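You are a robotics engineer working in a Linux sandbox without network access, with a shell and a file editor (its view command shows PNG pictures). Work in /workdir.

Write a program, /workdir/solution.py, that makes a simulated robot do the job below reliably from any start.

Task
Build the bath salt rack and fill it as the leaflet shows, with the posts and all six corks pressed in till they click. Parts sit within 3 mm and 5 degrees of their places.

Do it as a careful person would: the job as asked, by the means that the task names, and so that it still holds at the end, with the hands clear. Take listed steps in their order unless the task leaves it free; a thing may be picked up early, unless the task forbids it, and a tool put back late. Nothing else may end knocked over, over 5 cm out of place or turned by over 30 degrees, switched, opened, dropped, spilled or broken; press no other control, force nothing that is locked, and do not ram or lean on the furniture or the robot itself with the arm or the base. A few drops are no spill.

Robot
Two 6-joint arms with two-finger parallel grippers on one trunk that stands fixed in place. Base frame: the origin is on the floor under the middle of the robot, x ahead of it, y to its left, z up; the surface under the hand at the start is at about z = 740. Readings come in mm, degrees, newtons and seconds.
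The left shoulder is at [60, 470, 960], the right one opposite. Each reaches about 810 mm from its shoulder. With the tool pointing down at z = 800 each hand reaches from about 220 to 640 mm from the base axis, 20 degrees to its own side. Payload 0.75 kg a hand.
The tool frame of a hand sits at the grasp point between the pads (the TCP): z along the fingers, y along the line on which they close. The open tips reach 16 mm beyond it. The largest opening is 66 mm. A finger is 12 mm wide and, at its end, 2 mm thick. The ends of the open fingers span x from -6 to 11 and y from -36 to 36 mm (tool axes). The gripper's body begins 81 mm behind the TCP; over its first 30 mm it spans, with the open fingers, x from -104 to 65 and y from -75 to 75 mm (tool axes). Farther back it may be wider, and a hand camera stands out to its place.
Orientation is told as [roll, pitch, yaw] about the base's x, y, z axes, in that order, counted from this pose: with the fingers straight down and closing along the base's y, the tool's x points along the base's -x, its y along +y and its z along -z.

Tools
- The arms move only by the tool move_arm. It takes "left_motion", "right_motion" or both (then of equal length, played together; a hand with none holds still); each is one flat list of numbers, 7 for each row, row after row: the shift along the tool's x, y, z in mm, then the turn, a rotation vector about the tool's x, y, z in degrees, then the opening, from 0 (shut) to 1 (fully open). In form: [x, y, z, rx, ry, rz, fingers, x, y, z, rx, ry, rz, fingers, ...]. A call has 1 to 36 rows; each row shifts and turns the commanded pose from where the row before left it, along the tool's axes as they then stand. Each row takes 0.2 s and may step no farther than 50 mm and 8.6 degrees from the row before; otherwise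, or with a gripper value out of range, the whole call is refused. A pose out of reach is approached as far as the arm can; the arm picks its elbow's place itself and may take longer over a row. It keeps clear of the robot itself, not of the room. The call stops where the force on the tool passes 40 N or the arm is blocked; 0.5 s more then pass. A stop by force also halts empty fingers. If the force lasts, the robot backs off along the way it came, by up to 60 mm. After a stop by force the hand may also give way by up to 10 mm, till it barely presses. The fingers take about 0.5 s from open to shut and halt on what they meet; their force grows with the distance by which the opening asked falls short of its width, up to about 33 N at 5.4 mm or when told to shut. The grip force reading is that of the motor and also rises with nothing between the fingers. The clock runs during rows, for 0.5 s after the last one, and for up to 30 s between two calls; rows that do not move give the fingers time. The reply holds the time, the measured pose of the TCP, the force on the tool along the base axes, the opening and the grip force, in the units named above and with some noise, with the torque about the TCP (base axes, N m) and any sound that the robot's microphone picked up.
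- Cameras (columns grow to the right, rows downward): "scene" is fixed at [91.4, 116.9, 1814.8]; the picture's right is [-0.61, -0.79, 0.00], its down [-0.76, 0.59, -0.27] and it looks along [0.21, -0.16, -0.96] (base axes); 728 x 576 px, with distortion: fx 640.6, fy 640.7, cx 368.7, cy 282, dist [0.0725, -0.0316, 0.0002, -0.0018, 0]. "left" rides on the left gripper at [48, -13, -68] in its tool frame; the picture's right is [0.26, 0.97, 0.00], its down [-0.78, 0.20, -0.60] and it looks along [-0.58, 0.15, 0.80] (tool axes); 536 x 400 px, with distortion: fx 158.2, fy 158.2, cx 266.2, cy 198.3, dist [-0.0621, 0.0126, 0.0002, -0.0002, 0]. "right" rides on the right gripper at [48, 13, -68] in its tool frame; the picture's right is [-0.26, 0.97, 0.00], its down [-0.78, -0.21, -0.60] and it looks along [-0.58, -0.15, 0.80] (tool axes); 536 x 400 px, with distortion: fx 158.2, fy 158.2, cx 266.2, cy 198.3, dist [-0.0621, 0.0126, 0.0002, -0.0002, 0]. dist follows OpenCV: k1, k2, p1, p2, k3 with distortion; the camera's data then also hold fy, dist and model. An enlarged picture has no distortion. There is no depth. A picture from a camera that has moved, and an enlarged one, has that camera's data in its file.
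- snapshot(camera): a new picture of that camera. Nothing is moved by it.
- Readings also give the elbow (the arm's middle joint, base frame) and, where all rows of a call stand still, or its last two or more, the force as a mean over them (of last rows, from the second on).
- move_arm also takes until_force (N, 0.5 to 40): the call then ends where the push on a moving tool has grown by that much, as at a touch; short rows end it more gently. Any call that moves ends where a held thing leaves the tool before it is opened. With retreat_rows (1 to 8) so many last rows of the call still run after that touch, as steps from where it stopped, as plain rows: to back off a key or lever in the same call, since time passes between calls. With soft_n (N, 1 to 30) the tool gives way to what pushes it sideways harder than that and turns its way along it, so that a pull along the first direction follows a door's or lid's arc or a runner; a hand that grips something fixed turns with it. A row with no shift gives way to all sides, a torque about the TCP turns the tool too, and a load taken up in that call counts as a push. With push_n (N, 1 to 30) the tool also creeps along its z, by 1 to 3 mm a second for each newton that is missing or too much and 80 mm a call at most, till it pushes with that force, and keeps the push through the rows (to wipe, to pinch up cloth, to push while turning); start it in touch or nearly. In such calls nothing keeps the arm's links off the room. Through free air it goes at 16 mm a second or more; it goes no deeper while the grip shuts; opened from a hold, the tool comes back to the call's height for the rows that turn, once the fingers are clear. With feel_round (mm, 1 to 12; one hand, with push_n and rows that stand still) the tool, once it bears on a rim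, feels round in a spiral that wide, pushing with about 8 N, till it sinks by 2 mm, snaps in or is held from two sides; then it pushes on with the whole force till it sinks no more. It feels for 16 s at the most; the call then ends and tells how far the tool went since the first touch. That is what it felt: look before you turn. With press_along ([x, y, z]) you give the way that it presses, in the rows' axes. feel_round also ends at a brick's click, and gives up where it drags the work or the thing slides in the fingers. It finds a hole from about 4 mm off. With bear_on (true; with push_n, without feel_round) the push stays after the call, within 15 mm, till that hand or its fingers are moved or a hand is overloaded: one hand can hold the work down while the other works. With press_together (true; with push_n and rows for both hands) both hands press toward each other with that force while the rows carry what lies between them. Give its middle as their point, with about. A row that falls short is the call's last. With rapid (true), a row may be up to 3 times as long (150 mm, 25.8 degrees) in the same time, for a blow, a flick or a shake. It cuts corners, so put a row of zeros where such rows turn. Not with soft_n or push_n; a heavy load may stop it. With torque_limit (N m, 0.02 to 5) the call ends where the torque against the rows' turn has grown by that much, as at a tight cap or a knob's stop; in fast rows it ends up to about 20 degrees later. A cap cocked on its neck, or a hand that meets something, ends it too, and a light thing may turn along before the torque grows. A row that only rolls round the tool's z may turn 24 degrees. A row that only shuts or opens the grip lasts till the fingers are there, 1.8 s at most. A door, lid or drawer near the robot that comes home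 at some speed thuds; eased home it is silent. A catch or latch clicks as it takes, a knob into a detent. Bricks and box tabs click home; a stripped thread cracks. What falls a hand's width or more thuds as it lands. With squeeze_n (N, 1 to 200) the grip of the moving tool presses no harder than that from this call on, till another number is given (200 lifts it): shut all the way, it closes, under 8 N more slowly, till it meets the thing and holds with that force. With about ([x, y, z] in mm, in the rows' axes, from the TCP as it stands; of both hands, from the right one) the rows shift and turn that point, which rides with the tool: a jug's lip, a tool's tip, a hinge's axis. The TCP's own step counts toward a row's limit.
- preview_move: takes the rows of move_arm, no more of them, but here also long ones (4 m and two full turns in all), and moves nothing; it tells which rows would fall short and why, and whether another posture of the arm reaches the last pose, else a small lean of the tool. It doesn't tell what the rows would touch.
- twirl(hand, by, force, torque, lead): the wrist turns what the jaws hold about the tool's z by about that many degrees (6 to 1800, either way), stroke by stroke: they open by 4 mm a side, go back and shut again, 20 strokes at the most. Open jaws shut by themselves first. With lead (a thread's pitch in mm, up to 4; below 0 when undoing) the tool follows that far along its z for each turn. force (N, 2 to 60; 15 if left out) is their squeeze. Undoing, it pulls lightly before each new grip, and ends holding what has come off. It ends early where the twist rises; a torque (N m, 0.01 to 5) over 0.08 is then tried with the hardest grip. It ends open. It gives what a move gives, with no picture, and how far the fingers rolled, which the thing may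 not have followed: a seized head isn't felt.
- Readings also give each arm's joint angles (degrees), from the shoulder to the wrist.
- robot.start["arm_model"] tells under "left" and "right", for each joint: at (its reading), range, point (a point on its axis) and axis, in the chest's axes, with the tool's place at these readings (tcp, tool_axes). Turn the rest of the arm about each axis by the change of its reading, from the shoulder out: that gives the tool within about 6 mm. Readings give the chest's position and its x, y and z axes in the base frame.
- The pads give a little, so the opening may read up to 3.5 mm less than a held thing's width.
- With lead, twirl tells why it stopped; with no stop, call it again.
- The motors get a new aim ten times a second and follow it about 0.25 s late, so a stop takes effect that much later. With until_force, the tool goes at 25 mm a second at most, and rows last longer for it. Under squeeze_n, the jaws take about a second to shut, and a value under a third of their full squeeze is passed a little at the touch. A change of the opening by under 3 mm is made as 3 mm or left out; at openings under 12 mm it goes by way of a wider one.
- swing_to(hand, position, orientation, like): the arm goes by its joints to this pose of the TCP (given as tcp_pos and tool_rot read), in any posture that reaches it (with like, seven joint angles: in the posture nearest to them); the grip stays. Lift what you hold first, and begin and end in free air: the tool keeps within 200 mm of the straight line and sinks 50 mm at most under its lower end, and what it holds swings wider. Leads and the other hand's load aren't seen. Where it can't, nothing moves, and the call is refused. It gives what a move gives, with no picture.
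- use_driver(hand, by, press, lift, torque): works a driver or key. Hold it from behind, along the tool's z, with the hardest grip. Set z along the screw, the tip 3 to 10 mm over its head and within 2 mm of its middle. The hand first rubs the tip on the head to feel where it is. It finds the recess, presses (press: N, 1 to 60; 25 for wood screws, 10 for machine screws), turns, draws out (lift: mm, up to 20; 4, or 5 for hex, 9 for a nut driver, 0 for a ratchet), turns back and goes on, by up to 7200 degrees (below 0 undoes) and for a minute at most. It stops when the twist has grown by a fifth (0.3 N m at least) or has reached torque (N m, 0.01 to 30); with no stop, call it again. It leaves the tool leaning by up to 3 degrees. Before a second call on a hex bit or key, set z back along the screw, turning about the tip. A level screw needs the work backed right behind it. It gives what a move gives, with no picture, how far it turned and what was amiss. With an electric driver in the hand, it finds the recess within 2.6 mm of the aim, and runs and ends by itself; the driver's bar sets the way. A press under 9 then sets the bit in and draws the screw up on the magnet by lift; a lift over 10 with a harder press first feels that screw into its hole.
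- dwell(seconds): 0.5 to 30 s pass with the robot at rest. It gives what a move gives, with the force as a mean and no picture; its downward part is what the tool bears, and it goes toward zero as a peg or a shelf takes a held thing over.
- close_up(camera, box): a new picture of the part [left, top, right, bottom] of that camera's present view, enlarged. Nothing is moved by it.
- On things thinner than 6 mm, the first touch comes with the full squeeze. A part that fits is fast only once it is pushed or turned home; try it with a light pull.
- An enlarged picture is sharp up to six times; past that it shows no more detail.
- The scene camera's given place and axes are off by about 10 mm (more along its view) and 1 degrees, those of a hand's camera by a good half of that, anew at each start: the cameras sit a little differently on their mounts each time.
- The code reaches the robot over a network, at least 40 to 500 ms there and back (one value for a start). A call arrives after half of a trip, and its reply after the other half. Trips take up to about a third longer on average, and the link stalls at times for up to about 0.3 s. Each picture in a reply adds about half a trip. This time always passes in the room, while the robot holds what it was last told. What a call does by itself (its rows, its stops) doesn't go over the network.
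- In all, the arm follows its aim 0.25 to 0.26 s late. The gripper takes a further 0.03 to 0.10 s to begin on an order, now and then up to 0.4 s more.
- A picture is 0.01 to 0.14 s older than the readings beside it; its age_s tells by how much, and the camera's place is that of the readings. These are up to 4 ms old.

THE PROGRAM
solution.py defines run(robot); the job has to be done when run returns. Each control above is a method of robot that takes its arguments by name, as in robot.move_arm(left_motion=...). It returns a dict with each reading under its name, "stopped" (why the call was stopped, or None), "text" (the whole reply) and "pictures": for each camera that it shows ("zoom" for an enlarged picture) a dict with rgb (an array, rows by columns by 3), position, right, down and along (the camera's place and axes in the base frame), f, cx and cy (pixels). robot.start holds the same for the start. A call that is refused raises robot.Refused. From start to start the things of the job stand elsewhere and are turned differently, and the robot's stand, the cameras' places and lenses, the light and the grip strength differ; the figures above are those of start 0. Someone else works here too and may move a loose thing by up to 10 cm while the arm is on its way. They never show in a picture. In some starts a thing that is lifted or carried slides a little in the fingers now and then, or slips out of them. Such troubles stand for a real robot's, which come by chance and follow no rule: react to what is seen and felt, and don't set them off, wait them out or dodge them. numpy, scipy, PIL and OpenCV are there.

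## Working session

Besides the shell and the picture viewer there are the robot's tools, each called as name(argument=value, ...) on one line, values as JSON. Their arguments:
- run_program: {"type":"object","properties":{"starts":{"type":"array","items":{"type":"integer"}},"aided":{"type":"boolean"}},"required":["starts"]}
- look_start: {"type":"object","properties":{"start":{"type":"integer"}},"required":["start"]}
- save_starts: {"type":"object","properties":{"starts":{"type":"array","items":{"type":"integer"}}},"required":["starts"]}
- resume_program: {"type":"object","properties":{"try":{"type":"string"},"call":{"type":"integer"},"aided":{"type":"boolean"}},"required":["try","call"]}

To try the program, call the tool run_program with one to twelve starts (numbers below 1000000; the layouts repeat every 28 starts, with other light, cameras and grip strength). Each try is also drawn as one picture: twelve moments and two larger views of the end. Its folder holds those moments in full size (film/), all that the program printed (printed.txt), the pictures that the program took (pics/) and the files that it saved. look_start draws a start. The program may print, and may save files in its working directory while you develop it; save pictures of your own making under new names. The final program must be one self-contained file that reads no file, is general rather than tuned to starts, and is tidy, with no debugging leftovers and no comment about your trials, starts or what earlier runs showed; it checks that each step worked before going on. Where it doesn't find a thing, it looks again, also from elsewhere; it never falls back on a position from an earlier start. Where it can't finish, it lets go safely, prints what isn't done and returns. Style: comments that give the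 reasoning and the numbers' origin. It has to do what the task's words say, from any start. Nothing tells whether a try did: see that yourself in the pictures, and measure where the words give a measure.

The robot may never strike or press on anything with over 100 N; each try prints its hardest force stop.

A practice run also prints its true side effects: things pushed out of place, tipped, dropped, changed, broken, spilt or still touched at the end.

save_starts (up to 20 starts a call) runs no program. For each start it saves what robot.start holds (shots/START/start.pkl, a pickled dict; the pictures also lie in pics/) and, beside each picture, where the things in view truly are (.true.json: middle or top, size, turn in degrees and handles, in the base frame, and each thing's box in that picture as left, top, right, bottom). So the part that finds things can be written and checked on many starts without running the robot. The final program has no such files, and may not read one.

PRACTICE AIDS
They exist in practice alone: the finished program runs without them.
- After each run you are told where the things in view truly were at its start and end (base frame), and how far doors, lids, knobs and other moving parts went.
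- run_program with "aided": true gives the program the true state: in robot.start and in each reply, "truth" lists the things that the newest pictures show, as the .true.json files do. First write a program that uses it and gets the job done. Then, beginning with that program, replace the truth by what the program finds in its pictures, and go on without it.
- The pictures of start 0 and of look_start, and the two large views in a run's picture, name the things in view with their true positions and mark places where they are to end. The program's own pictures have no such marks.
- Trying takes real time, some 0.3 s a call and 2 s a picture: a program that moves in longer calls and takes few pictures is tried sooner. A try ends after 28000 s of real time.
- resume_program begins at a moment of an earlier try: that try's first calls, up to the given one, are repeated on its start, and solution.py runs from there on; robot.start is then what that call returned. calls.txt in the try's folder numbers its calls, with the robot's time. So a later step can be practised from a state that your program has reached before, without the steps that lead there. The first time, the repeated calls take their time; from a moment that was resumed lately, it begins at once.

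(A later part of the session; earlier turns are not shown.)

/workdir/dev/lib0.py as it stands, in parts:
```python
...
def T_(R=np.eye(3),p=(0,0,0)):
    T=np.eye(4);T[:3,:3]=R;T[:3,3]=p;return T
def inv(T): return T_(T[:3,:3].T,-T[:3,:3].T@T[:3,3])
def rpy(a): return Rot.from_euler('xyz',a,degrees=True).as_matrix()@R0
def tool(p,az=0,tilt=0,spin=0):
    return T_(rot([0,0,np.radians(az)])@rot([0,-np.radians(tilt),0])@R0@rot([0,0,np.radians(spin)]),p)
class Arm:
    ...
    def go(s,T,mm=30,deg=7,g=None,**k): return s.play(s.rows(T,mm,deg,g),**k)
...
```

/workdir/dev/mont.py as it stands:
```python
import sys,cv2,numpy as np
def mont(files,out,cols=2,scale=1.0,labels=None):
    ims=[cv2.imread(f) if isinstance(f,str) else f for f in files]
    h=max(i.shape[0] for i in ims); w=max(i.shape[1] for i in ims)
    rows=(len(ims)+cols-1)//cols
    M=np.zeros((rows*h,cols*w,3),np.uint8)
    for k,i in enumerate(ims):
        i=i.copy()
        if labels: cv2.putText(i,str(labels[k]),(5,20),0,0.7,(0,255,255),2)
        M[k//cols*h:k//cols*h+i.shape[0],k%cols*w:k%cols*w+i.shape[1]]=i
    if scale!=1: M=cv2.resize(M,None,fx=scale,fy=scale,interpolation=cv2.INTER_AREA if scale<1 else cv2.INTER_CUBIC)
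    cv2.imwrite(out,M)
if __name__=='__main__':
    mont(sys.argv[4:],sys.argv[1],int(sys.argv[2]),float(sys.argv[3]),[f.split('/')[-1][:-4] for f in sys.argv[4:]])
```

run_program(starts=[0,23,4], aided=true)

```text
start 0: the program ran to its end; ended at 101 s after 100 calls; force stops 0; side effects: none; picture: runs/005_start0/film.png
truly, at the start (base frame, mm): salt rack foot middle [472.0, -2.0, 750.0], turned -94.0 degrees; rack rail middle [476.0, -310.0, 764.0], turned -89.0 degrees; salt tube middle [449.0, 299.0, 802.0], turned -89.0 degrees; salt tube middle [361.0, 217.0, 802.0], turned -89.0 degrees; salt tube middle [358.0, 377.0, 802.0], turned -89.0 degrees; salt tube middle [451.0, 219.0, 802.0], turned -89.0 degrees; salt tube middle [359.0, 297.0, 802.0], turned -89.0 degrees; salt tube middle [448.0, 379.0, 802.0], turned -89.0 degrees; rack post middle [341.0, -402.0, 792.0], turned -89.0 degrees; rack post middle [401.0, -401.0, 792.0], turned -89.0 degrees; tube cork middle [338.0, -212.0, 762.0], turned -89.0 degrees; tube cork middle [339.0, -272.0, 762.0], turned -89.0 degrees; tube cork middle [295.0, -347.0, 752.0], turned -168.0 degrees; tube cork middle [398.0, -211.0, 762.0], turned -89.0 degrees; tube cork middle [399.0, -271.0, 762.0], turned -89.0 degrees; tube cork middle [317.0, -148.0, 752.0], turned 152.0 degrees
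truly, at the end (base frame, mm): salt rack foot middle [472.0, -2.0, 750.0], turned -94.0 degrees; rack rail middle [476.0, -310.0, 764.0], turned -89.0 degrees; salt tube middle [449.0, 299.0, 802.0], turned -89.0 degrees; salt tube middle [361.0, 217.0, 802.0], turned -89.0 degrees; salt tube middle [358.0, 377.0, 802.0], turned -89.0 degrees; salt tube middle [451.0, 219.0, 802.0], turned -89.0 degrees; salt tube middle [359.0, 297.0, 802.0], turned -89.0 degrees; salt tube middle [448.0, 379.0, 802.0], turned -89.0 degrees; rack post middle [341.0, -402.0, 792.0], turned -89.0 degrees; rack post middle [401.0, -401.0, 792.0], turned -89.0 degrees; tube cork middle [338.0, -212.0, 762.0], turned -89.0 degrees; tube cork middle [339.0, -272.0, 762.0], turned -89.0 degrees; tube cork middle [295.0, -347.0, 752.0], turned -168.0 degrees; tube cork middle [398.0, -211.0, 762.0], turned -89.0 degrees; tube cork middle [399.0, -271.0, 762.0], turned -89.0 degrees; tube cork middle [317.0, -148.0, 752.0], turned 152.0 degrees
.   46.3  57.7] [-0.8 -0.9 -3.4]
right [ -0.4  -2.4 -12.3  -1.5   0.4  -0. ] [44.  33.   0.  75.2 -0.7 63.2 -0.7] [-1.6 -0.6 -3.5]
right [ 1.7 -1.4 -5.  -0.2  0.3  0.1] [22.9 19.7  0.  95.5  0.  65.1 22.9] [ 9.4  3.6 -2.2]
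right [ 2.6  0.8  4.5  0.1 -0.5 -0. ] [ 23.3  23.2   0.   98.7  -0.2  57.8 -36.6] [-2.  -0.8  1.8]
right [ 1.4  1.3 -3.5 -0.   0.1  0.3] [1.420e+01 9.000e+00 0.000e+00 1.112e+02 1.000e-01 6.000e+01 4.380e+01] [ 7.8  1.8 -2.3]
right [-1.1 -0.1 -0.2  0.1 -0.1 -0.3] [23.2 18.6  0.  96.1  0.1 65.1 23.5] [-7.  -2.1 -1.3]
0 [(1, -0.7, 0.1, 0.0), (2, 0.8, 0.2, -0.4), (3, 1.3, -0.2, 0.0), (4, 2.3, -0.6, 0.3), (6, 3.6, 0.2, 0.7), (8, 5.8, 0.1, -0.3), (6, 6.0, 0.1, -0.3), (4, 6.0, 0.1, -0.3), (3, 5.4, -0.1, -0.8), (2, 3.9, -0.3, -1.6), (1, 2.1, -1.2, -3.1), (0, 0.7, -0.5, -5.2), (-2, -0.7, -1.3, -6.0), (-4, -2.8, -1.2, -6.1), (0, -2.8, -1.2, -6.0)]
1 [(1, -1.8, -0.7, -4.9), (2, -1.5, -0.1, -4.4), (3, -2.0, 1.4, -4.2), (4, -2.2, 2.3, -4.0), (6, -0.9, 3.6, -2.7), (8, -0.9, 5.6, -1.7), (6, -0.8, 5.7, -1.5), (4, -0.3, 4.8, -1.4), (3, 0.6, 3.2, -1.4), (2, 0.6, 3.2, -1.5), (1, 0.6, 2.2, -1.5), (0, 1.1, 1.5, -1.5), (-2, 1.3, 0.1, -1.6), (-4, 1.6, -0.9, -1.8), (0, 1.4, -1.2, -2.0)]
2 [(1, 1.0, -0.6, -2.0), (2, 0.4, -0.8, -1.9), (3, -0.2, -0.9, -1.8), (4, -0.1, -0.9, -1.6), (6, -1.2, -1.2, -1.2), (8, -1.5, -1.5, -0.2), (6, -1.4, -1.4, 0.0), (4, -0.7, -1.1, 0.3), (3, 0.2, -0.6, 0.1), (2, 0.5, -0.4, 0.0), (1, 0.7, -0.5, -0.4), (0, 1.1, -0.3, -0.5), (-2, 1.6, 0.2, -1.1), (-4, 1.0, -0.3, -2.7), (0, -0.1, -0.7, -2.7)]
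left [-0.7 -1.1  2.1 -0.  -0.1 -0.2] [44.4 39.8  0.  60.   0.  80.2 44.1] [-7.9  8.  -1.1]
left [ -1.8  -0.5 -10.6   0.8   1.    0.2] [44.3 33.7  0.  73.7  0.2 64.  -0.6] [ 8.2 -8.9 -2. ]
left [-2.4  0.5 -1.8  0.1  0.4  0.2] [ 42.   33.7   0.   72.1   6.8  66.9 -40. ] [-5.9  4.8 -0.6]
left [ 0.2  0.3  6.9 -0.4  0.2 -0.1] [44.8 36.6  0.  78.6  0.9 39.8 -0.8] [ 0.6 -0.3  2.7]
left [-4.9  1.4  0.1  0.4  0.6 -0.1] [50.  40.8  0.  75.5 -5.2 29.6  8.6] [-5.2  7.3  1.2]
left [ 0.   2.8 -0.1  0.6  0.5  0. ] [ 49.9  44.    0.   74.   11.4  18.2 -14.4] [-5.1  5.   2.6]
left [ -0.7  -0.5 -13.2   0.7   0.4   0. ] [49.9 42.9  0.  74.4 -5.8 28.8  9. ] [ 7.  -8.2 -3.6]
left [  0.7   0.9 -11.1   0.5   0.6  -0. ] [44.8 38.5  0.  78.6  0.2 38.7 -0.3] [ 7.6 -7.8 -3.5]
left [ -3.6   2.7 -11.4   1.1   1.2  -0.1] [ 54.   36.9   0.   81.4 -23.   47.1  57.3] [ 0.2 -0.3 -4.1]
left [ -2.2   0.1 -12.1   0.8   0.9   0.4] [44.4 33.6  0.  74.2  0.1 63.5 -0.3] [ 0.1 -1.2 -4.9]

start 23: the program ran to its end; ended at 110 s after 100 calls; force stops 0; side effects: none; picture: runs/005_start23/film.png
truly, at the start (base frame, mm): salt rack foot middle [385.0, -111.0, 750.0], turned -90.0 degrees; rack rail middle [437.0, -405.0, 764.0], turned -90.0 degrees; salt tube middle [405.0, 172.0, 802.0], turned -90.0 degrees; salt tube middle [315.0, 92.0, 802.0], turned -90.0 degrees; salt tube middle [315.0, 252.0, 802.0], turned -90.0 degrees; salt tube middle [405.0, 92.0, 802.0], turned -90.0 degrees; salt tube middle [315.0, 172.0, 802.0], turned -90.0 degrees; salt tube middle [405.0, 252.0, 802.0], turned -90.0 degrees; rack post middle [300.0, -495.0, 792.0], turned -90.0 degrees; rack post middle [360.0, -495.0, 792.0], turned -90.0 degrees; tube cork middle [256.0, -389.0, 752.0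], turned 148.0 degrees; tube cork middle [300.0, -365.0, 762.0], turned -90.0 degrees; tube cork middle [300.0, -425.0, 762.0], turned -90.0 degrees; tube cork middle [360.0, -305.0, 762.0], turned -90.0 degrees; tube cork middle [360.0, -365.0, 762.0], turned -90.0 degrees; tube cork middle [293.0, -256.0, 752.0], turned -75.0 degrees
truly, at the end (base frame, mm): salt rack foot middle [385.0, -111.0, 750.0], turned -90.0 degrees; rack rail middle [437.0, -405.0, 764.0], turned -90.0 degrees; salt tube middle [405.0, 172.0, 802.0], turned -90.0 degrees; salt tube middle [315.0, 92.0, 802.0], turned -90.0 degrees; salt tube middle [315.0, 252.0, 802.0], turned -90.0 degrees; salt tube middle [405.0, 92.0, 802.0], turned -90.0 degrees; salt tube middle [315.0, 172.0, 802.0], turned -90.0 degrees; salt tube middle [405.0, 252.0, 802.0], turned -90.0 degrees; rack post middle [300.0, -495.0, 792.0], turned -90.0 degrees; rack post middle [360.0, -495.0, 792.0], turned -90.0 degrees; tube cork middle [256.0, -389.0, 752.0], turned 148.0 degrees; tube cork middle [300.0, -365.0, 762.0], turned -90.0 degrees; tube cork middle [300.0, -425.0, 762.0], turned -90.0 degrees; tube cork middle [360.0, -305.0, 762.0], turned -90.0 degrees; tube cork middle [360.0, -365.0, 762.0], turned -90.0 degrees; tube cork middle [293.0, -256.0, 752.0], turned -75.0 degrees
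 -4.6]
right [ 31.6  22.6 -26.6   5.1  -4.4   6.7] [ 11.1   5.7   0.  121.4   6.   48.1   0.5] [-2.8 -1.2 -1.6]
right [ 38.2  26.7 -22.1   5.   -4.7   6.2] [ 11.6  12.7   0.  122.7   6.7  39.5 -59.6] [ 0.7 -0.7  3.2]
right [ 42.5  20.5 -40.2   5.2  -4.    6.6] [ -3.8   2.2   0.  129.4   8.   45.4  14.1] [ 6.2 -0.7 -4.2]
right [ 31.3  21.8 -24.4   5.   -4.4   6. ] [ 11.    5.4   0.  121.3   5.9  48.6   1.3] [-5.8 -0.8  0. ]
0 [(1, 31.6, 22.3, -24.8), (2, 31.9, 22.4, -25.3), (3, 32.1, 22.2, -25.6), (4, 34.0, 22.6, -25.8), (6, 37.0, 23.0, -25.2), (8, 39.3, 23.5, -25.4), (6, 39.4, 23.5, -25.4), (4, 37.0, 23.1, -27.1), (3, 36.4, 23.1, -27.4), (2, 35.6, 22.9, -28.1), (1, 33.6, 22.5, -30.0), (0, 32.7, 22.3, -30.4), (-2, 30.2, 21.7, -31.0), (-4, 29.0, 21.6, -30.7), (0, 29.7, 22.2, -30.2)]
1 [(1, 29.9, 22.3, -30.0), (2, 29.9, 23.3, -29.9), (3, 29.8, 24.3, -29.9), (4, 29.7, 25.4, -29.4), (6, 29.5, 26.4, -29.5), (8, 29.2, 28.5, -29.2), (6, 29.4, 28.5, -29.0), (4, 29.8, 27.3, -29.0), (3, 30.5, 25.4, -28.8), (2, 30.7, 25.4, -28.6), (1, 30.8, 24.5, -28.5), (0, 31.3, 23.2, -28.6), (-2, 31.7, 20.7, -28.4), (-4, 32.2, 19.5, -28.4), (0, 31.6, 21.8, -28.5)]
2 [(1, 31.6, 22.0, -28.5), (2, 31.0, 21.8, -28.4), (3, 30.6, 21.8, -28.3), (4, 30.6, 21.8, -28.2), (6, 29.6, 21.7, -28.0), (8, 28.7, 21.3, -25.9), (6, 28.9, 21.4, -25.7), (4, 30.2, 21.9, -25.7), (3, 30.8, 22.0, -25.5), (2, 31.3, 22.1, -25.5), (1, 31.4, 21.8, -25.4), (0, 31.9, 21.9, -25.3), (-2, 32.9, 22.1, -26.0), (-4, 33.7, 22.5, -27.1), (0, 32.4, 22.6, -27.4)]
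left [-0.1  0.2  3.3 -0.1 -0.3 -0.2] [58.6 48.2  0.  44.1 -0.2 87.4 58.4] [-7.3 13.2 -2.5]
left [ -0.1   0.5 -10.8   1.1   0.8   0.7] [59.3 40.8  0.  61.1 -2.5 69.8 15.6] [  7.7 -13.7  -1.2]
left [-1.9  0.3 -6.8  0.9  0.4 -0. ] [ 57.3  40.4   0.   61.    3.9  70.3 -23.8] [-2.3  3.3 -1.9]
left [ 1.1 -0.1  6.  -0.4  0.1  0.2] [59.9 43.4  0.  66.1 -8.4 46.3 19.7] [-1.1  1.9  2.4]
left [-2.4  1.5  1.1  0.2  0.5  0.1] [ 64.1  50.4   0.   57.  -16.4  40.7  28.6] [-4.2  7.8  1.6]
left [ 0.5  4.   2.5  0.4 -0.   0.6] [ 64.2  53.    0.   56.2 -15.4  27.4  20.5] [-4.6 11.4  1.9]
left [ -1.1  -0.3 -13.8   0.6   0.5  -0.2] [ 64.   52.3   0.   56.2 -16.4  40.   28.3] [  6.7 -13.7  -3.3]
left [  1.5  -0.5 -11.6   0.6   0.4   0.4] [60.  45.5  0.  65.5 -9.  45.9 20.3] [  6.6 -10.8  -3.7]
left [-1.6 -0.6  2.9 -0.  -0.1 -0. ] [ 68.5  46.5   0.   61.  -24.4  61.1  68.1] [-4.5 11.5  1.2]
left [ -1.3   2.5 -15.    1.3   0.4   0.2] [59.5 40.5  0.  62.4 -3.1 68.8 15.5] [ 0.9 -2.5 -3.7]

start 4: the program ran to its end; ended at 98 s after 100 calls; force stops 0; side effects: none; picture: runs/005_start4/film.png
truly, at the start (base frame, mm): salt rack foot middle [446.0, -1.0, 750.0], turned -83.0 degrees; rack rail middle [487.0, -305.0, 764.0], turned -90.0 degrees; salt tube middle [458.0, 298.0, 802.0], turned -91.0 degrees; salt tube middle [366.0, 220.0, 802.0], turned -91.0 degrees; salt tube middle [370.0, 380.0, 802.0], turned -91.0 degrees; salt tube middle [456.0, 218.0, 802.0], turned -91.0 degrees; salt tube middle [368.0, 300.0, 802.0], turned -91.0 degrees; salt tube middle [460.0, 378.0, 802.0], turned -91.0 degrees; rack post middle [350.0, -395.0, 792.0], turned -90.0 degrees; rack post middle [410.0, -395.0, 792.0], turned -90.0 degrees; tube cork middle [306.0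, -201.0, 752.0], turned 3.0 degrees; tube cork middle [357.0, -143.0, 753.0], turned 179.0 degrees; tube cork middle [350.0, -325.0, 762.0], turned -90.0 degrees; tube cork middle [410.0, -205.0, 762.0], turned -90.0 degrees; tube cork middle [304.0, -311.0, 752.0], turned -29.0 degrees; tube cork middle [410.0, -325.0, 762.0], turned -90.0 degrees
truly, at the end (base frame, mm): salt rack foot middle [446.0, -1.0, 750.0], turned -83.0 degrees; rack rail middle [487.0, -305.0, 764.0], turned -90.0 degrees; salt tube middle [458.0, 298.0, 802.0], turned -91.0 degrees; salt tube middle [366.0, 220.0, 802.0], turned -91.0 degrees; salt tube middle [370.0, 380.0, 802.0], turned -91.0 degrees; salt tube middle [456.0, 218.0, 802.0], turned -91.0 degrees; salt tube middle [368.0, 300.0, 802.0], turned -91.0 degrees; salt tube middle [460.0, 378.0, 802.0], turned -91.0 degrees; rack post middle [350.0, -395.0, 792.0], turned -90.0 degrees; rack post middle [410.0, -395.0, 792.0], turned -90.0 degrees; tube cork middle [306.0, -201.0, 752.0], turned 3.0 degrees; tube cork middle [357.0, -143.0, 753.0], turned 179.0 degrees; tube cork middle [350.0, -325.0, 762.0], turned -90.0 degrees; tube cork middle [410.0, -205.0, 762.0], turned -90.0 degrees; tube cork middle [304.0, -311.0, 752.0], turned -29.0 degrees; tube cork middle [410.0, -325.0, 762.0], turned -90.0 degrees
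33.9   0.   86.6 -24.9  45.8  61.1] [-1.7 -2.4 -3.2]
right [ -1.   -2.  -13.3  -1.2   0.8  -0. ] [46.1 29.7  0.  81.1 -0.5 60.6  1.4] [ 0.8  0.8 -4.7]
right [ 1.6  2.1 -5.8  0.1  0.6  0.1] [ 24.8  16.2   0.  101.1   0.4  63.3  24.5] [ 7.6  3.9 -3.1]
right [ 1.7  1.5  4.   0.3 -0.4 -0.7] [ 2.480e+01  1.950e+01  0.000e+00  1.049e+02  1.000e-01  5.520e+01
 -3.460e+01] [0.7 1.5 3.3]
right [ 0.7  2.9 -4.3  0.2  0.2  0.4] [ 15.5   5.    0.  116.9   0.4  58.4  44.9] [ 6.5  2.4 -2.8]
right [-1.3 -1.   0.6  0.4 -0.1 -0.4] [ 24.5  14.5   0.  102.2   0.4  63.   24.8] [-6.4 -3.   0.1]
0 [(1, -0.1, -0.7, 0.0), (2, 0.7, -0.2, 0.8), (3, 1.9, 0.2, 0.0), (4, 2.4, 0.5, 0.4), (6, 4.2, 1.2, 0.3), (8, 6.4, 1.5, -0.2), (6, 6.4, 1.4, -0.1), (4, 5.7, 0.9, -0.4), (3, 3.7, 0.1, -2.1), (2, 2.6, -0.2, -3.4), (1, 2.4, -0.3, -3.7), (0, 1.4, 0.1, -4.5), (-2, -1.3, -0.5, -6.5), (-4, -2.4, 0.0, -6.2), (0, -2.2, 0.1, -6.0)]
1 [(1, -1.9, 0.4, -5.6), (2, -1.9, 0.6, -5.4), (3, -1.2, 1.9, -4.4), (4, -0.9, 2.7, -4.1), (6, -1.4, 5.4, -3.5), (8, -0.5, 7.2, -1.4), (6, -0.4, 7.4, -1.2), (4, 0.1, 6.1, -1.5), (3, 0.2, 5.7, -1.3), (2, 0.8, 4.9, -1.3), (1, 0.6, 3.3, -2.1), (0, 0.6, 3.1, -2.1), (-2, 0.7, 0.0, -3.0), (-4, 0.3, -2.2, -4.0), (0, -0.4, -0.8, -3.8)]
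2 [(1, -0.4, -0.6, -3.8), (2, -0.4, -0.5, -3.7), (3, -0.9, -0.7, -3.5), (4, -1.5, -0.9, -3.5), (6, -1.7, -0.8, -2.6), (8, -1.5, -0.8, -1.1), (6, -1.4, -0.8, -0.9), (4, -0.6, -0.1, -0.8), (3, 0.3, 0.0, -0.9), (2, 0.4, 0.1, -1.3), (1, 0.5, 0.1, -1.3), (0, 0.9, 0.4, -1.4), (-2, 0.6, 0.4, -3.1), (-4, 0.7, 0.5, -3.6), (0, 0.1, 0.3, -3.6)]
left [-0.4  0.7  3.1 -0.  -0.3 -0.4] [46.3 34.9  0.  68.4 -0.2 76.5 45.9] [-7.   8.  -0.1]
left [-1.2 -0.7 -8.4  1.   0.9  0.2] [46.4 29.9  0.  79.8 -0.3 61.6  1.7] [ 9.4 -8.9 -0.6]
left [-2.9  0.9 -4.1  0.3  0.4  0.2] [ 44.1  29.9   0.   79.1   6.4  63.6 -38.2] [-4.8  4.1 -3.4]
left [ 0.5 -1.4  7.5 -0.8 -0.   0.1] [47.  33.2  0.  84.8 -0.8 36.5  2.8] [ 0.6 -1.5  3.5]
left [-1.6 -0.3  4.1 -0.2  0.2  0.2] [52.1 37.7  0.  80.8 -8.6 27.  13.7] [-2.4  2.   2.1]
left [0.1 3.1 1.4 0.6 0.2 0.2] [52.2 40.8  0.  80.1  6.6 14.9 -8.5] [-6.   7.3  2.1]
left [ -1.9  -0.4 -11.7   0.6   0.6   0. ] [52.1 39.5  0.  80.5 -8.9 26.4 13.8] [ 5.4 -7.6 -3.2]
left [ 2.   0.  -8.5  0.4  0.5  0.4] [46.9 35.2  0.  84.3 -1.5 36.2  3.2] [ 7.4 -7.8 -2.8]
left [-2.4  2.6 -8.3  0.5  1.   0.2] [ 56.3  33.8   0.   86.5 -24.6  45.7  61.6] [-1.6  2.  -3.1]
left [ -2.5   2.6 -11.7   0.8   0.9   0.3] [46.3 29.5  0.  81.2 -0.3 60.6  1.7] [ 0.1  0.9 -3.7]
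```

```bash
cd /workdir; ls -lt --time-style=full-iso runs | head -5; cat runs/005_start0/printed.txt
```

```text
total 20
drwxr-xr-x 4 agent agent 4096 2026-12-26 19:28:33.791719953 +0000 005_start23
drwxr-xr-x 4 agent agent 4096 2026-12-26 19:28:25.491719650 +0000 005_start0
drwxr-xr-x 4 agent agent 4096 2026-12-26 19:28:25.155719637 +0000 005_start4
drwxr-xr-x 4 agent agent 4096 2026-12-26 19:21:44.535704995 +0000 004_start23
right [ 1.6 -2.   0.  -0.5 -0.5  0.2] [43.9 39.1  0.  61.6 -0.7 79.3 43.8] [-8.3 -8.8 -1.5]
right [  1.7  -1.  -11.1  -1.4   0.7  -0.3] [43.9 33.6  0.  73.9 -0.4 64.1 -0.8] [ 8.  10.  -0.9]
right [-0.3 -1.  -1.9 -0.8 -0.1 -0.2] [ 41.8  33.5   0.   72.4   6.   66.9 -40. ] [-8.3 -6.7 -1.1]
right [ 1.   1.2  6.  -0.1 -0.4  0. ] [44.8 36.4  0.  79.1 -0.3 39.4 -0.1] [0.5 1.4 3.1]
right [-1.7 -2.  -0.1 -1.1  0.4 -0.2] [49.6 40.7  0.  75.6 -6.1 30.   9. ] [-6.1 -7.1  2. ]
right [ 1.7 -4.4 -1.6 -1.3  0.1 -0.3] [ 49.7  43.7   0.   74.9   9.8  17.9 -13.4] [-6.5 -5.9  1.2]
right [  0.3  -1.2 -16.4  -1.4   0.8   0.1] [49.4 42.8  0.  74.9 -5.5 29.   8.1] [ 5.   5.7 -4. ]
right [  3.5  -0.9 -12.8  -1.2   0.1  -0.2] [44.6 38.6  0.  78.8 -1.  38.6  0.3] [ 8.4  8.5 -3. ]
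right [ -0.6  -2.9 -12.4  -1.1   0.6   0. ] [ 53.6  36.7   0.   82.2 -24.   46.3  57.7] [-0.8 -0.9 -3.4]
right [ -0.4  -2.4 -12.3  -1.5   0.4  -0. ] [44.  33.   0.  75.2 -0.7 63.2 -0.7] [-1.6 -0.6 -3.5]
right [ 1.7 -1.4 -5.  -0.2  0.3  0.1] [22.9 19.7  0.  95.5  0.  65.1 22.9] [ 9.4  3.6 -2.2]
right [ 2.6  0.8  4.5  0.1 -0.5 -0. ] [ 23.3  23.2   0.   98.7  -0.2  57.8 -36.6] [-2.  -0.8  1.8]
right [ 1.4  1.3 -3.5 -0.   0.1  0.3] [1.420e+01 9.000e+00 0.000e+00 1.112e+02 1.000e-01 6.000e+01 4.380e+01] [ 7.8  1.8 -2.3]
right [-1.1 -0.1 -0.2  0.1 -0.1 -0.3] [23.2 18.6  0.  96.1  0.1 65.1 23.5] [-7.  -2.1 -1.3]
0 [(1, -0.7, 0.1, 0.0), (2, 0.8, 0.2, -0.4), (3, 1.3, -0.2, 0.0), (4, 2.3, -0.6, 0.3), (6, 3.6, 0.2, 0.7), (8, 5.8, 0.1, -0.3), (6, 6.0, 0.1, -0.3), (4, 6.0, 0.1, -0.3), (3, 5.4, -0.1, -0.8), (2, 3.9, -0.3, -1.6), (1, 2.1, -1.2, -3.1), (0, 0.7, -0.5, -5.2), (-2, -0.7, -1.3, -6.0), (-4, -2.8, -1.2, -6.1), (0, -2.8, -1.2, -6.0)]
1 [(1, -1.8, -0.7, -4.9), (2, -1.5, -0.1, -4.4), (3, -2.0, 1.4, -4.2), (4, -2.2, 2.3, -4.0), (6, -0.9, 3.6, -2.7), (8, -0.9, 5.6, -1.7), (6, -0.8, 5.7, -1.5), (4, -0.3, 4.8, -1.4), (3, 0.6, 3.2, -1.4), (2, 0.6, 3.2, -1.5), (1, 0.6, 2.2, -1.5), (0, 1.1, 1.5, -1.5), (-2, 1.3, 0.1, -1.6), (-4, 1.6, -0.9, -1.8), (0, 1.4, -1.2, -2.0)]
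2 [(1, 1.0, -0.6, -2.0), (2, 0.4, -0.8, -1.9), (3, -0.2, -0.9, -1.8), (4, -0.1, -0.9, -1.6), (6, -1.2, -1.2, -1.2), (8, -1.5, -1.5, -0.2), (6, -1.4, -1.4, 0.0), (4, -0.7, -1.1, 0.3), (3, 0.2, -0.6, 0.1), (2, 0.5, -0.4, 0.0), (1, 0.7, -0.5, -0.4), (0, 1.1, -0.3, -0.5), (-2, 1.6, 0.2, -1.1), (-4, 1.0, -0.3, -2.7), (0, -0.1, -0.7, -2.7)]
left [-0.7 -1.1  2.1 -0.  -0.1 -0.2] [44.4 39.8  0.  60.   0.  80.2 44.1] [-7.9  8.  -1.1]
left [ -1.8  -0.5 -10.6   0.8   1.    0.2] [44.3 33.7  0.  73.7  0.2 64.  -0.6] [ 8.2 -8.9 -2. ]
left [-2.4  0.5 -1.8  0.1  0.4  0.2] [ 42.   33.7   0.   72.1   6.8  66.9 -40. ] [-5.9  4.8 -0.6]
left [ 0.2  0.3  6.9 -0.4  0.2 -0.1] [44.8 36.6  0.  78.6  0.9 39.8 -0.8] [ 0.6 -0.3  2.7]
left [-4.9  1.4  0.1  0.4  0.6 -0.1] [50.  40.8  0.  75.5 -5.2 29.6  8.6] [-5.2  7.3  1.2]
left [ 0.   2.8 -0.1  0.6  0.5  0. ] [ 49.9  44.    0.   74.   11.4  18.2 -14.4] [-5.1  5.   2.6]
left [ -0.7  -0.5 -13.2   0.7   0.4   0. ] [49.9 42.9  0.  74.4 -5.8 28.8  9. ] [ 7.  -8.2 -3.6]
left [  0.7   0.9 -11.1   0.5   0.6  -0. ] [44.8 38.5  0.  78.6  0.2 38.7 -0.3] [ 7.6 -7.8 -3.5]
left [ -3.6   2.7 -11.4   1.1   1.2  -0.1] [ 54.   36.9   0.   81.4 -23.   47.1  57.3] [ 0.2 -0.3 -4.1]
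left [ -2.2   0.1 -12.1   0.8   0.9   0.4] [44.4 33.6  0.  74.2  0.1 63.5 -0.3] [ 0.1 -1.2 -4.9]
```

```bash
cd /workdir/runs/005_start0; ls pics | grep png | tr '\n' ' '; P=($(ls pics/*right.png)); Q=($(ls pics/*left.png)); python3 ../../dev/mont.py ../../dev/m0.png 3 1.2 ${P[1]} ${P[2]} ${P[4]} ${P[6]} ${P[11]} ${Q[5]}
```

```text
000_left.png 000_right.png 000_scene.png 005_right.png 007_right.png 009_right.png 012_right.png 014_right.png 016_right.png 018_right.png 021_right.png 023_right.png 025_right.png 028_right.png 030_right.png 033_right.png 035_right.png 093_left.png 096_left.png 098_left.png 100_left.png 103_left.png 105_left.png 107_left.png 109_left.png 112_left.png 114_left.png 
```

View /workdir/dev/m0.png

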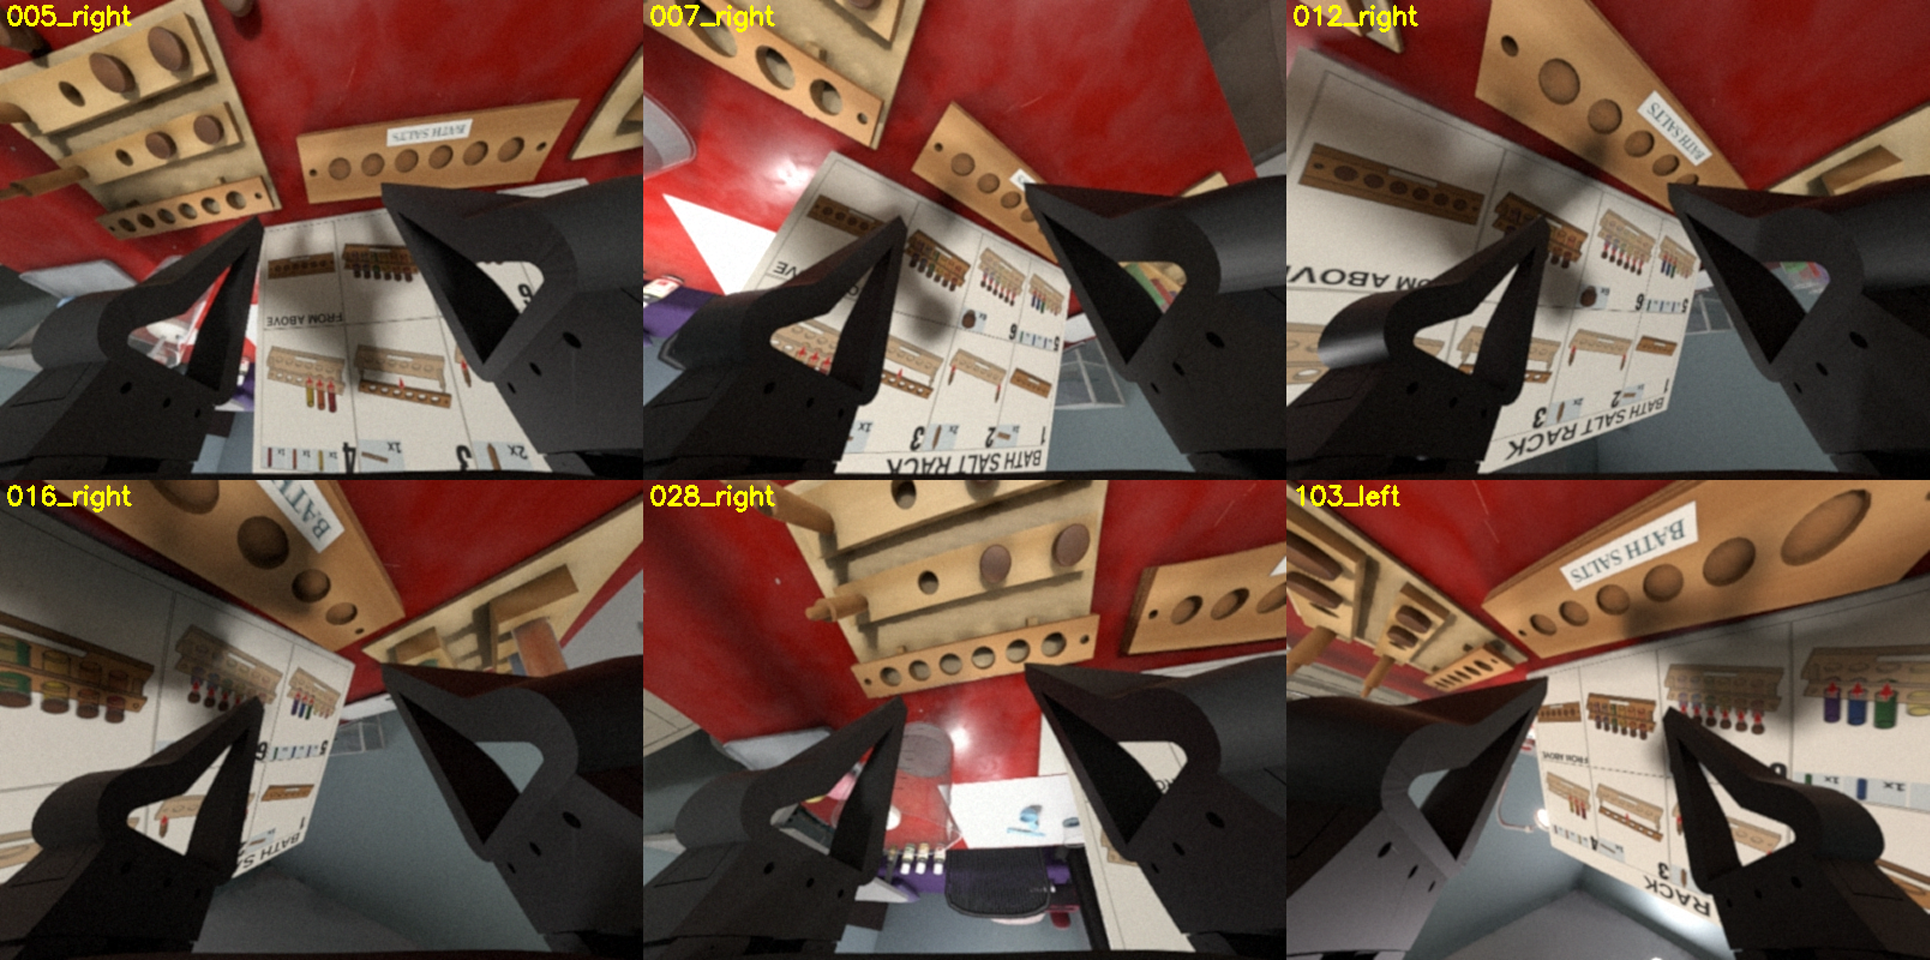

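```bash
cd /workdir; cat > dev/t1.py <<'E'
exec(open('dev/lib0.py').read())
import cv2
np.set_printoptions(suppress=True,linewidth=200)
acc={'left':[], 'right':[]}
for i in range(28):
    s=pickle.load(open(f'shots/{i}/start.pkl','rb'))
    o=[]
    for side in('left','right'):
        p=s['pictures'][side]
        T=T_(rpy(s[side+'_tool_rot']),s[side+'_tcp_pos'])
        C=inv(T)@T_(np.c_[p['right'],p['down'],p['along']],p['position'])
        o+=[C[:3,3].round(1),C[:3,2].round(3),C[:3,0].round(3)]
        acc[side].append(p['rgb'])
    if i<6: print(i,*o,p['f'],p['cx'],p['cy'],p['dist'])
for side in acc:
    a=np.array(acc[side]).astype(float)
    m=(a.max(3)<75).mean(0)
    cv2.imwrite(f'dev/{side}_m.png',np.dstack([(m*255).astype(np.uint8)]*3))
E
python3 dev/t1.py; python3 dev/mont.py dev/m0.png 2 1.5 dev/left_m.png dev/right_m.png
cat > exp/e2.py <<'E'
def run(robot):
    L,R=Arm(robot,'left'),Arm(robot,'right')
    tr=robot.start['truth']
    foot=np.array([t for t in tr if t['name']=='salt rack foot'][0]['centre'])
    sc=robot.start['pictures']['scene']
    def zoom(p,half):
        d=np.array(p)-sc['position'];z=d@sc['along']
        u,v=sc['cx']+sc['f']*d@sc['right']/z,sc['cy']+sc['f']*d@sc['down']/z;h=half*sc['f']/z
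        robot.close_up(camera='scene',box=[int(max(0,u-h)),int(max(0,v-h*.79)),int(min(728,u+h)),int(min(576,v+h*.79))])
    L.go(tool([300,400,1000]))
    P=np.array([330,-330,900.])
    for az,g in((0,1),(90,1),(90,.35),(90,0)):
        R.go(tool(P,az),g=g);R.go(tool(P,az),g=g);zoom(P+[0,0,70],150);print(R.T.round(2).tolist())
        robot.snapshot(camera='right')
    R.go(tool([250,-600,1050]))
    robot.snapshot(camera='scene')
    for t in tr:
        if t['name'] in('rack post','rack rail','salt rack foot') or t['tilt']>50: zoom(t['centre'],max(60,max(t['size'])*.55))
E
cat dev/lib0.py exp/e2.py > solution.py
```

```text
0 [ 47.3 -12.3 -67.2] [-0.576  0.152  0.803] [ 0.255  0.967 -0.001] [ 47.6  12.  -67.3] [-0.576 -0.154  0.803] [-0.257  0.966  0.   ] 158.2 266.2 198.3 [-0.0621  0.0126  0.0002 -0.0002  0.    ]
1 [ 46.9 -12.5 -67.6] [-0.578  0.153  0.802] [0.256 0.967 0.   ] [ 47.9  12.4 -67.4] [-0.578 -0.152  0.802] [-0.256  0.967 -0.001] 158.2 266.2 198.3 [-0.0621  0.0126  0.0002 -0.0002  0.    ]
2 [ 47.1 -13.1 -67.4] [-0.578  0.152  0.802] [0.255 0.967 0.   ] [ 47.8  13.1 -67.2] [-0.577 -0.153  0.802] [-0.257  0.966 -0.001] 158.2 266.2 198.3 [-0.0621  0.0126  0.0002 -0.0002  0.    ]
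3 [ 47.7 -12.3 -67.3] [-0.576  0.152  0.803] [0.256 0.967 0.001] [ 47.   11.9 -67. ] [-0.577 -0.153  0.802] [-0.256  0.967 -0.   ] 158.2 266.2 198.3 [-0.0621  0.0126  0.0002 -0.0002  0.    ]
4 [ 47.3 -12.7 -67.6] [-0.577  0.153  0.803] [ 0.256  0.967 -0.001] [ 47.8  12.  -67.2] [-0.577 -0.152  0.803] [-0.256  0.967 -0.001] 158.2 266.2 198.3 [-0.0621  0.0126  0.0002 -0.0002  0.    ]
5 [ 48.1 -12.6 -67.3] [-0.577  0.153  0.802] [ 0.256  0.967 -0.   ] [ 47.   12.9 -67.4] [-0.577 -0.152  0.802] [-0.255  0.967  0.   ] 158.2 266.2 198.3 [-0.0621  0.0126  0.0002 -0.0002  0.    ]
```

run_program(starts=[4], aided=true)

```text
start 4: the program ran to its end; ended at 19 s after 24 calls; force stops 0; side effects: none; picture: runs/006_start4/film.png
truly, at the start (base frame, mm): salt rack foot middle [446.0, -1.0, 750.0], turned -83.0 degrees; rack rail middle [487.0, -305.0, 764.0], turned -90.0 degrees; salt tube middle [458.0, 298.0, 802.0], turned -91.0 degrees; salt tube middle [366.0, 220.0, 802.0], turned -91.0 degrees; salt tube middle [370.0, 380.0, 802.0], turned -91.0 degrees; salt tube middle [456.0, 218.0, 802.0], turned -91.0 degrees; salt tube middle [368.0, 300.0, 802.0], turned -91.0 degrees; salt tube middle [460.0, 378.0, 802.0], turned -91.0 degrees; rack post middle [350.0, -395.0, 792.0], turned -90.0 degrees; rack post middle [410.0, -395.0, 792.0], turned -90.0 degrees; tube cork middle [306.0, -201.0, 752.0], turned 3.0 degrees; tube cork middle [357.0, -143.0, 753.0], turned 179.0 degrees; tube cork middle [350.0, -325.0, 762.0], turned -90.0 degrees; tube cork middle [410.0, -205.0, 762.0], turned -90.0 degrees; tube cork middle [304.0, -311.0, 752.0], turned -29.0 degrees; tube cork middle [410.0, -325.0, 762.0], turned -90.0 degrees
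truly, at the end (base frame, mm): salt rack foot middle [446.0, -1.0, 750.0], turned -83.0 degrees; rack rail middle [487.0, -305.0, 764.0], turned -90.0 degrees; salt tube middle [458.0, 298.0, 802.0], turned -91.0 degrees; salt tube middle [366.0, 220.0, 802.0], turned -91.0 degrees; salt tube middle [370.0, 380.0, 802.0], turned -91.0 degrees; salt tube middle [456.0, 218.0, 802.0], turned -91.0 degrees; salt tube middle [368.0, 300.0, 802.0], turned -91.0 degrees; salt tube middle [460.0, 378.0, 802.0], turned -91.0 degrees; rack post middle [350.0, -395.0, 792.0], turned -90.0 degrees; rack post middle [410.0, -395.0, 792.0], turned -90.0 degrees; tube cork middle [306.0, -201.0, 752.0], turned 3.0 degrees; tube cork middle [357.0, -143.0, 753.0], turned 179.0 degrees; tube cork middle [350.0, -325.0, 762.0], turned -90.0 degrees; tube cork middle [410.0, -205.0, 762.0], turned -90.0 degrees; tube cork middle [304.0, -311.0, 752.0], turned -29.0 degrees; tube cork middle [410.0, -325.0, 762.0], turned -90.0 degrees
[[-1.0, -0.0, 0.0, 330.2], [-0.0, 1.0, 0.01, -328.0], [-0.0, 0.01, -1.0, 902.8], [0.0, 0.0, 0.0, 1.0]]
[[0.0, -1.0, 0.01, 330.8], [-1.0, -0.0, 0.01, -328.6], [-0.01, -0.01, -1.0, 902.0], [0.0, 0.0, 0.0, 1.0]]
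[[0.0, -1.0, 0.0, 330.7], [-1.0, -0.0, 0.01, -328.7], [-0.01, -0.0, -1.0, 901.8], [0.0, 0.0, 0.0, 1.0]]
[[0.0, -1.0, 0.0, 330.7], [-1.0, -0.0, 0.01, -328.7], [-0.01, -0.0, -1.0, 901.8], [0.0, 0.0, 0.0, 1.0]]
```

View /workdir/dev/m0.png

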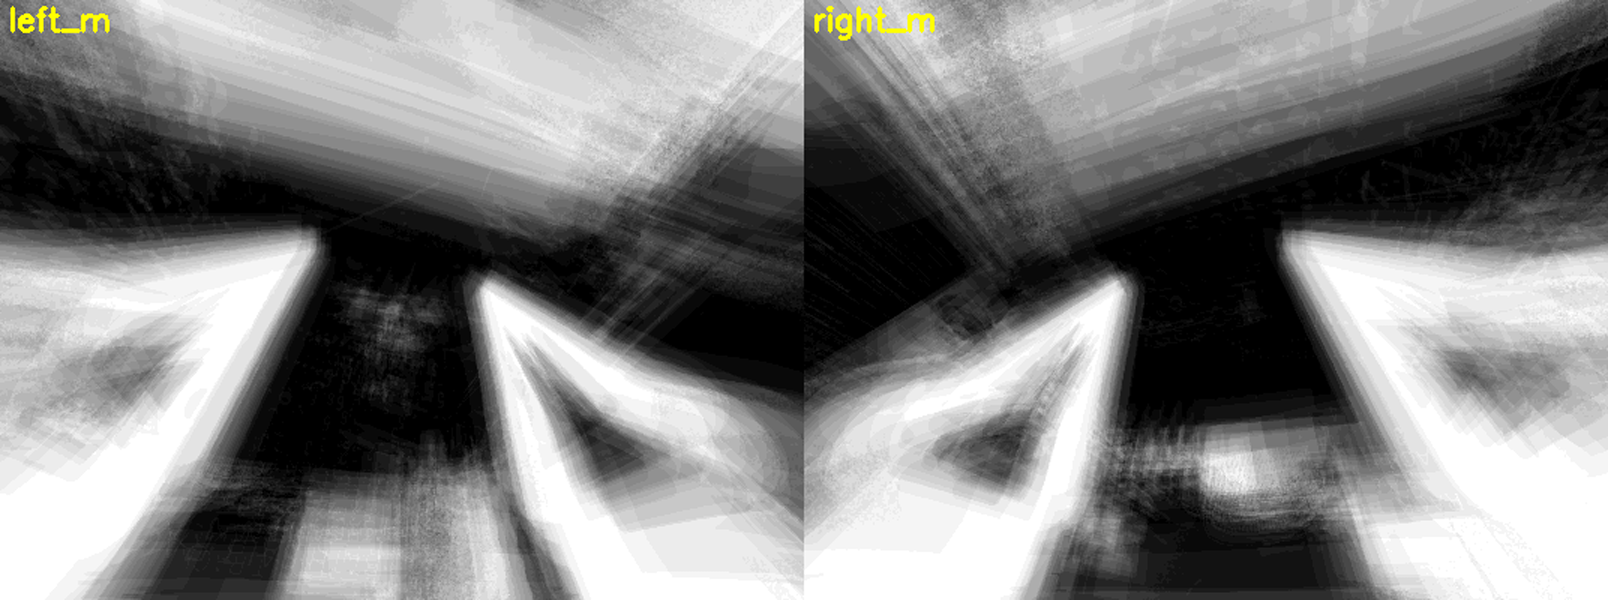

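```bash
cd /workdir/runs/006_start4; P=($(ls pics/*zoom.png)); echo ${P[@]}; python3 ../../dev/mont.py ../../dev/m0.png 3 0.9 ${P[@]:0:4} ${P[6]} ${P[8]}
```

```text
pics/005_zoom.png pics/009_zoom.png pics/014_zoom.png pics/018_zoom.png pics/023_zoom.png pics/024_zoom.png pics/025_zoom.png pics/026_zoom.png pics/027_zoom.png
```

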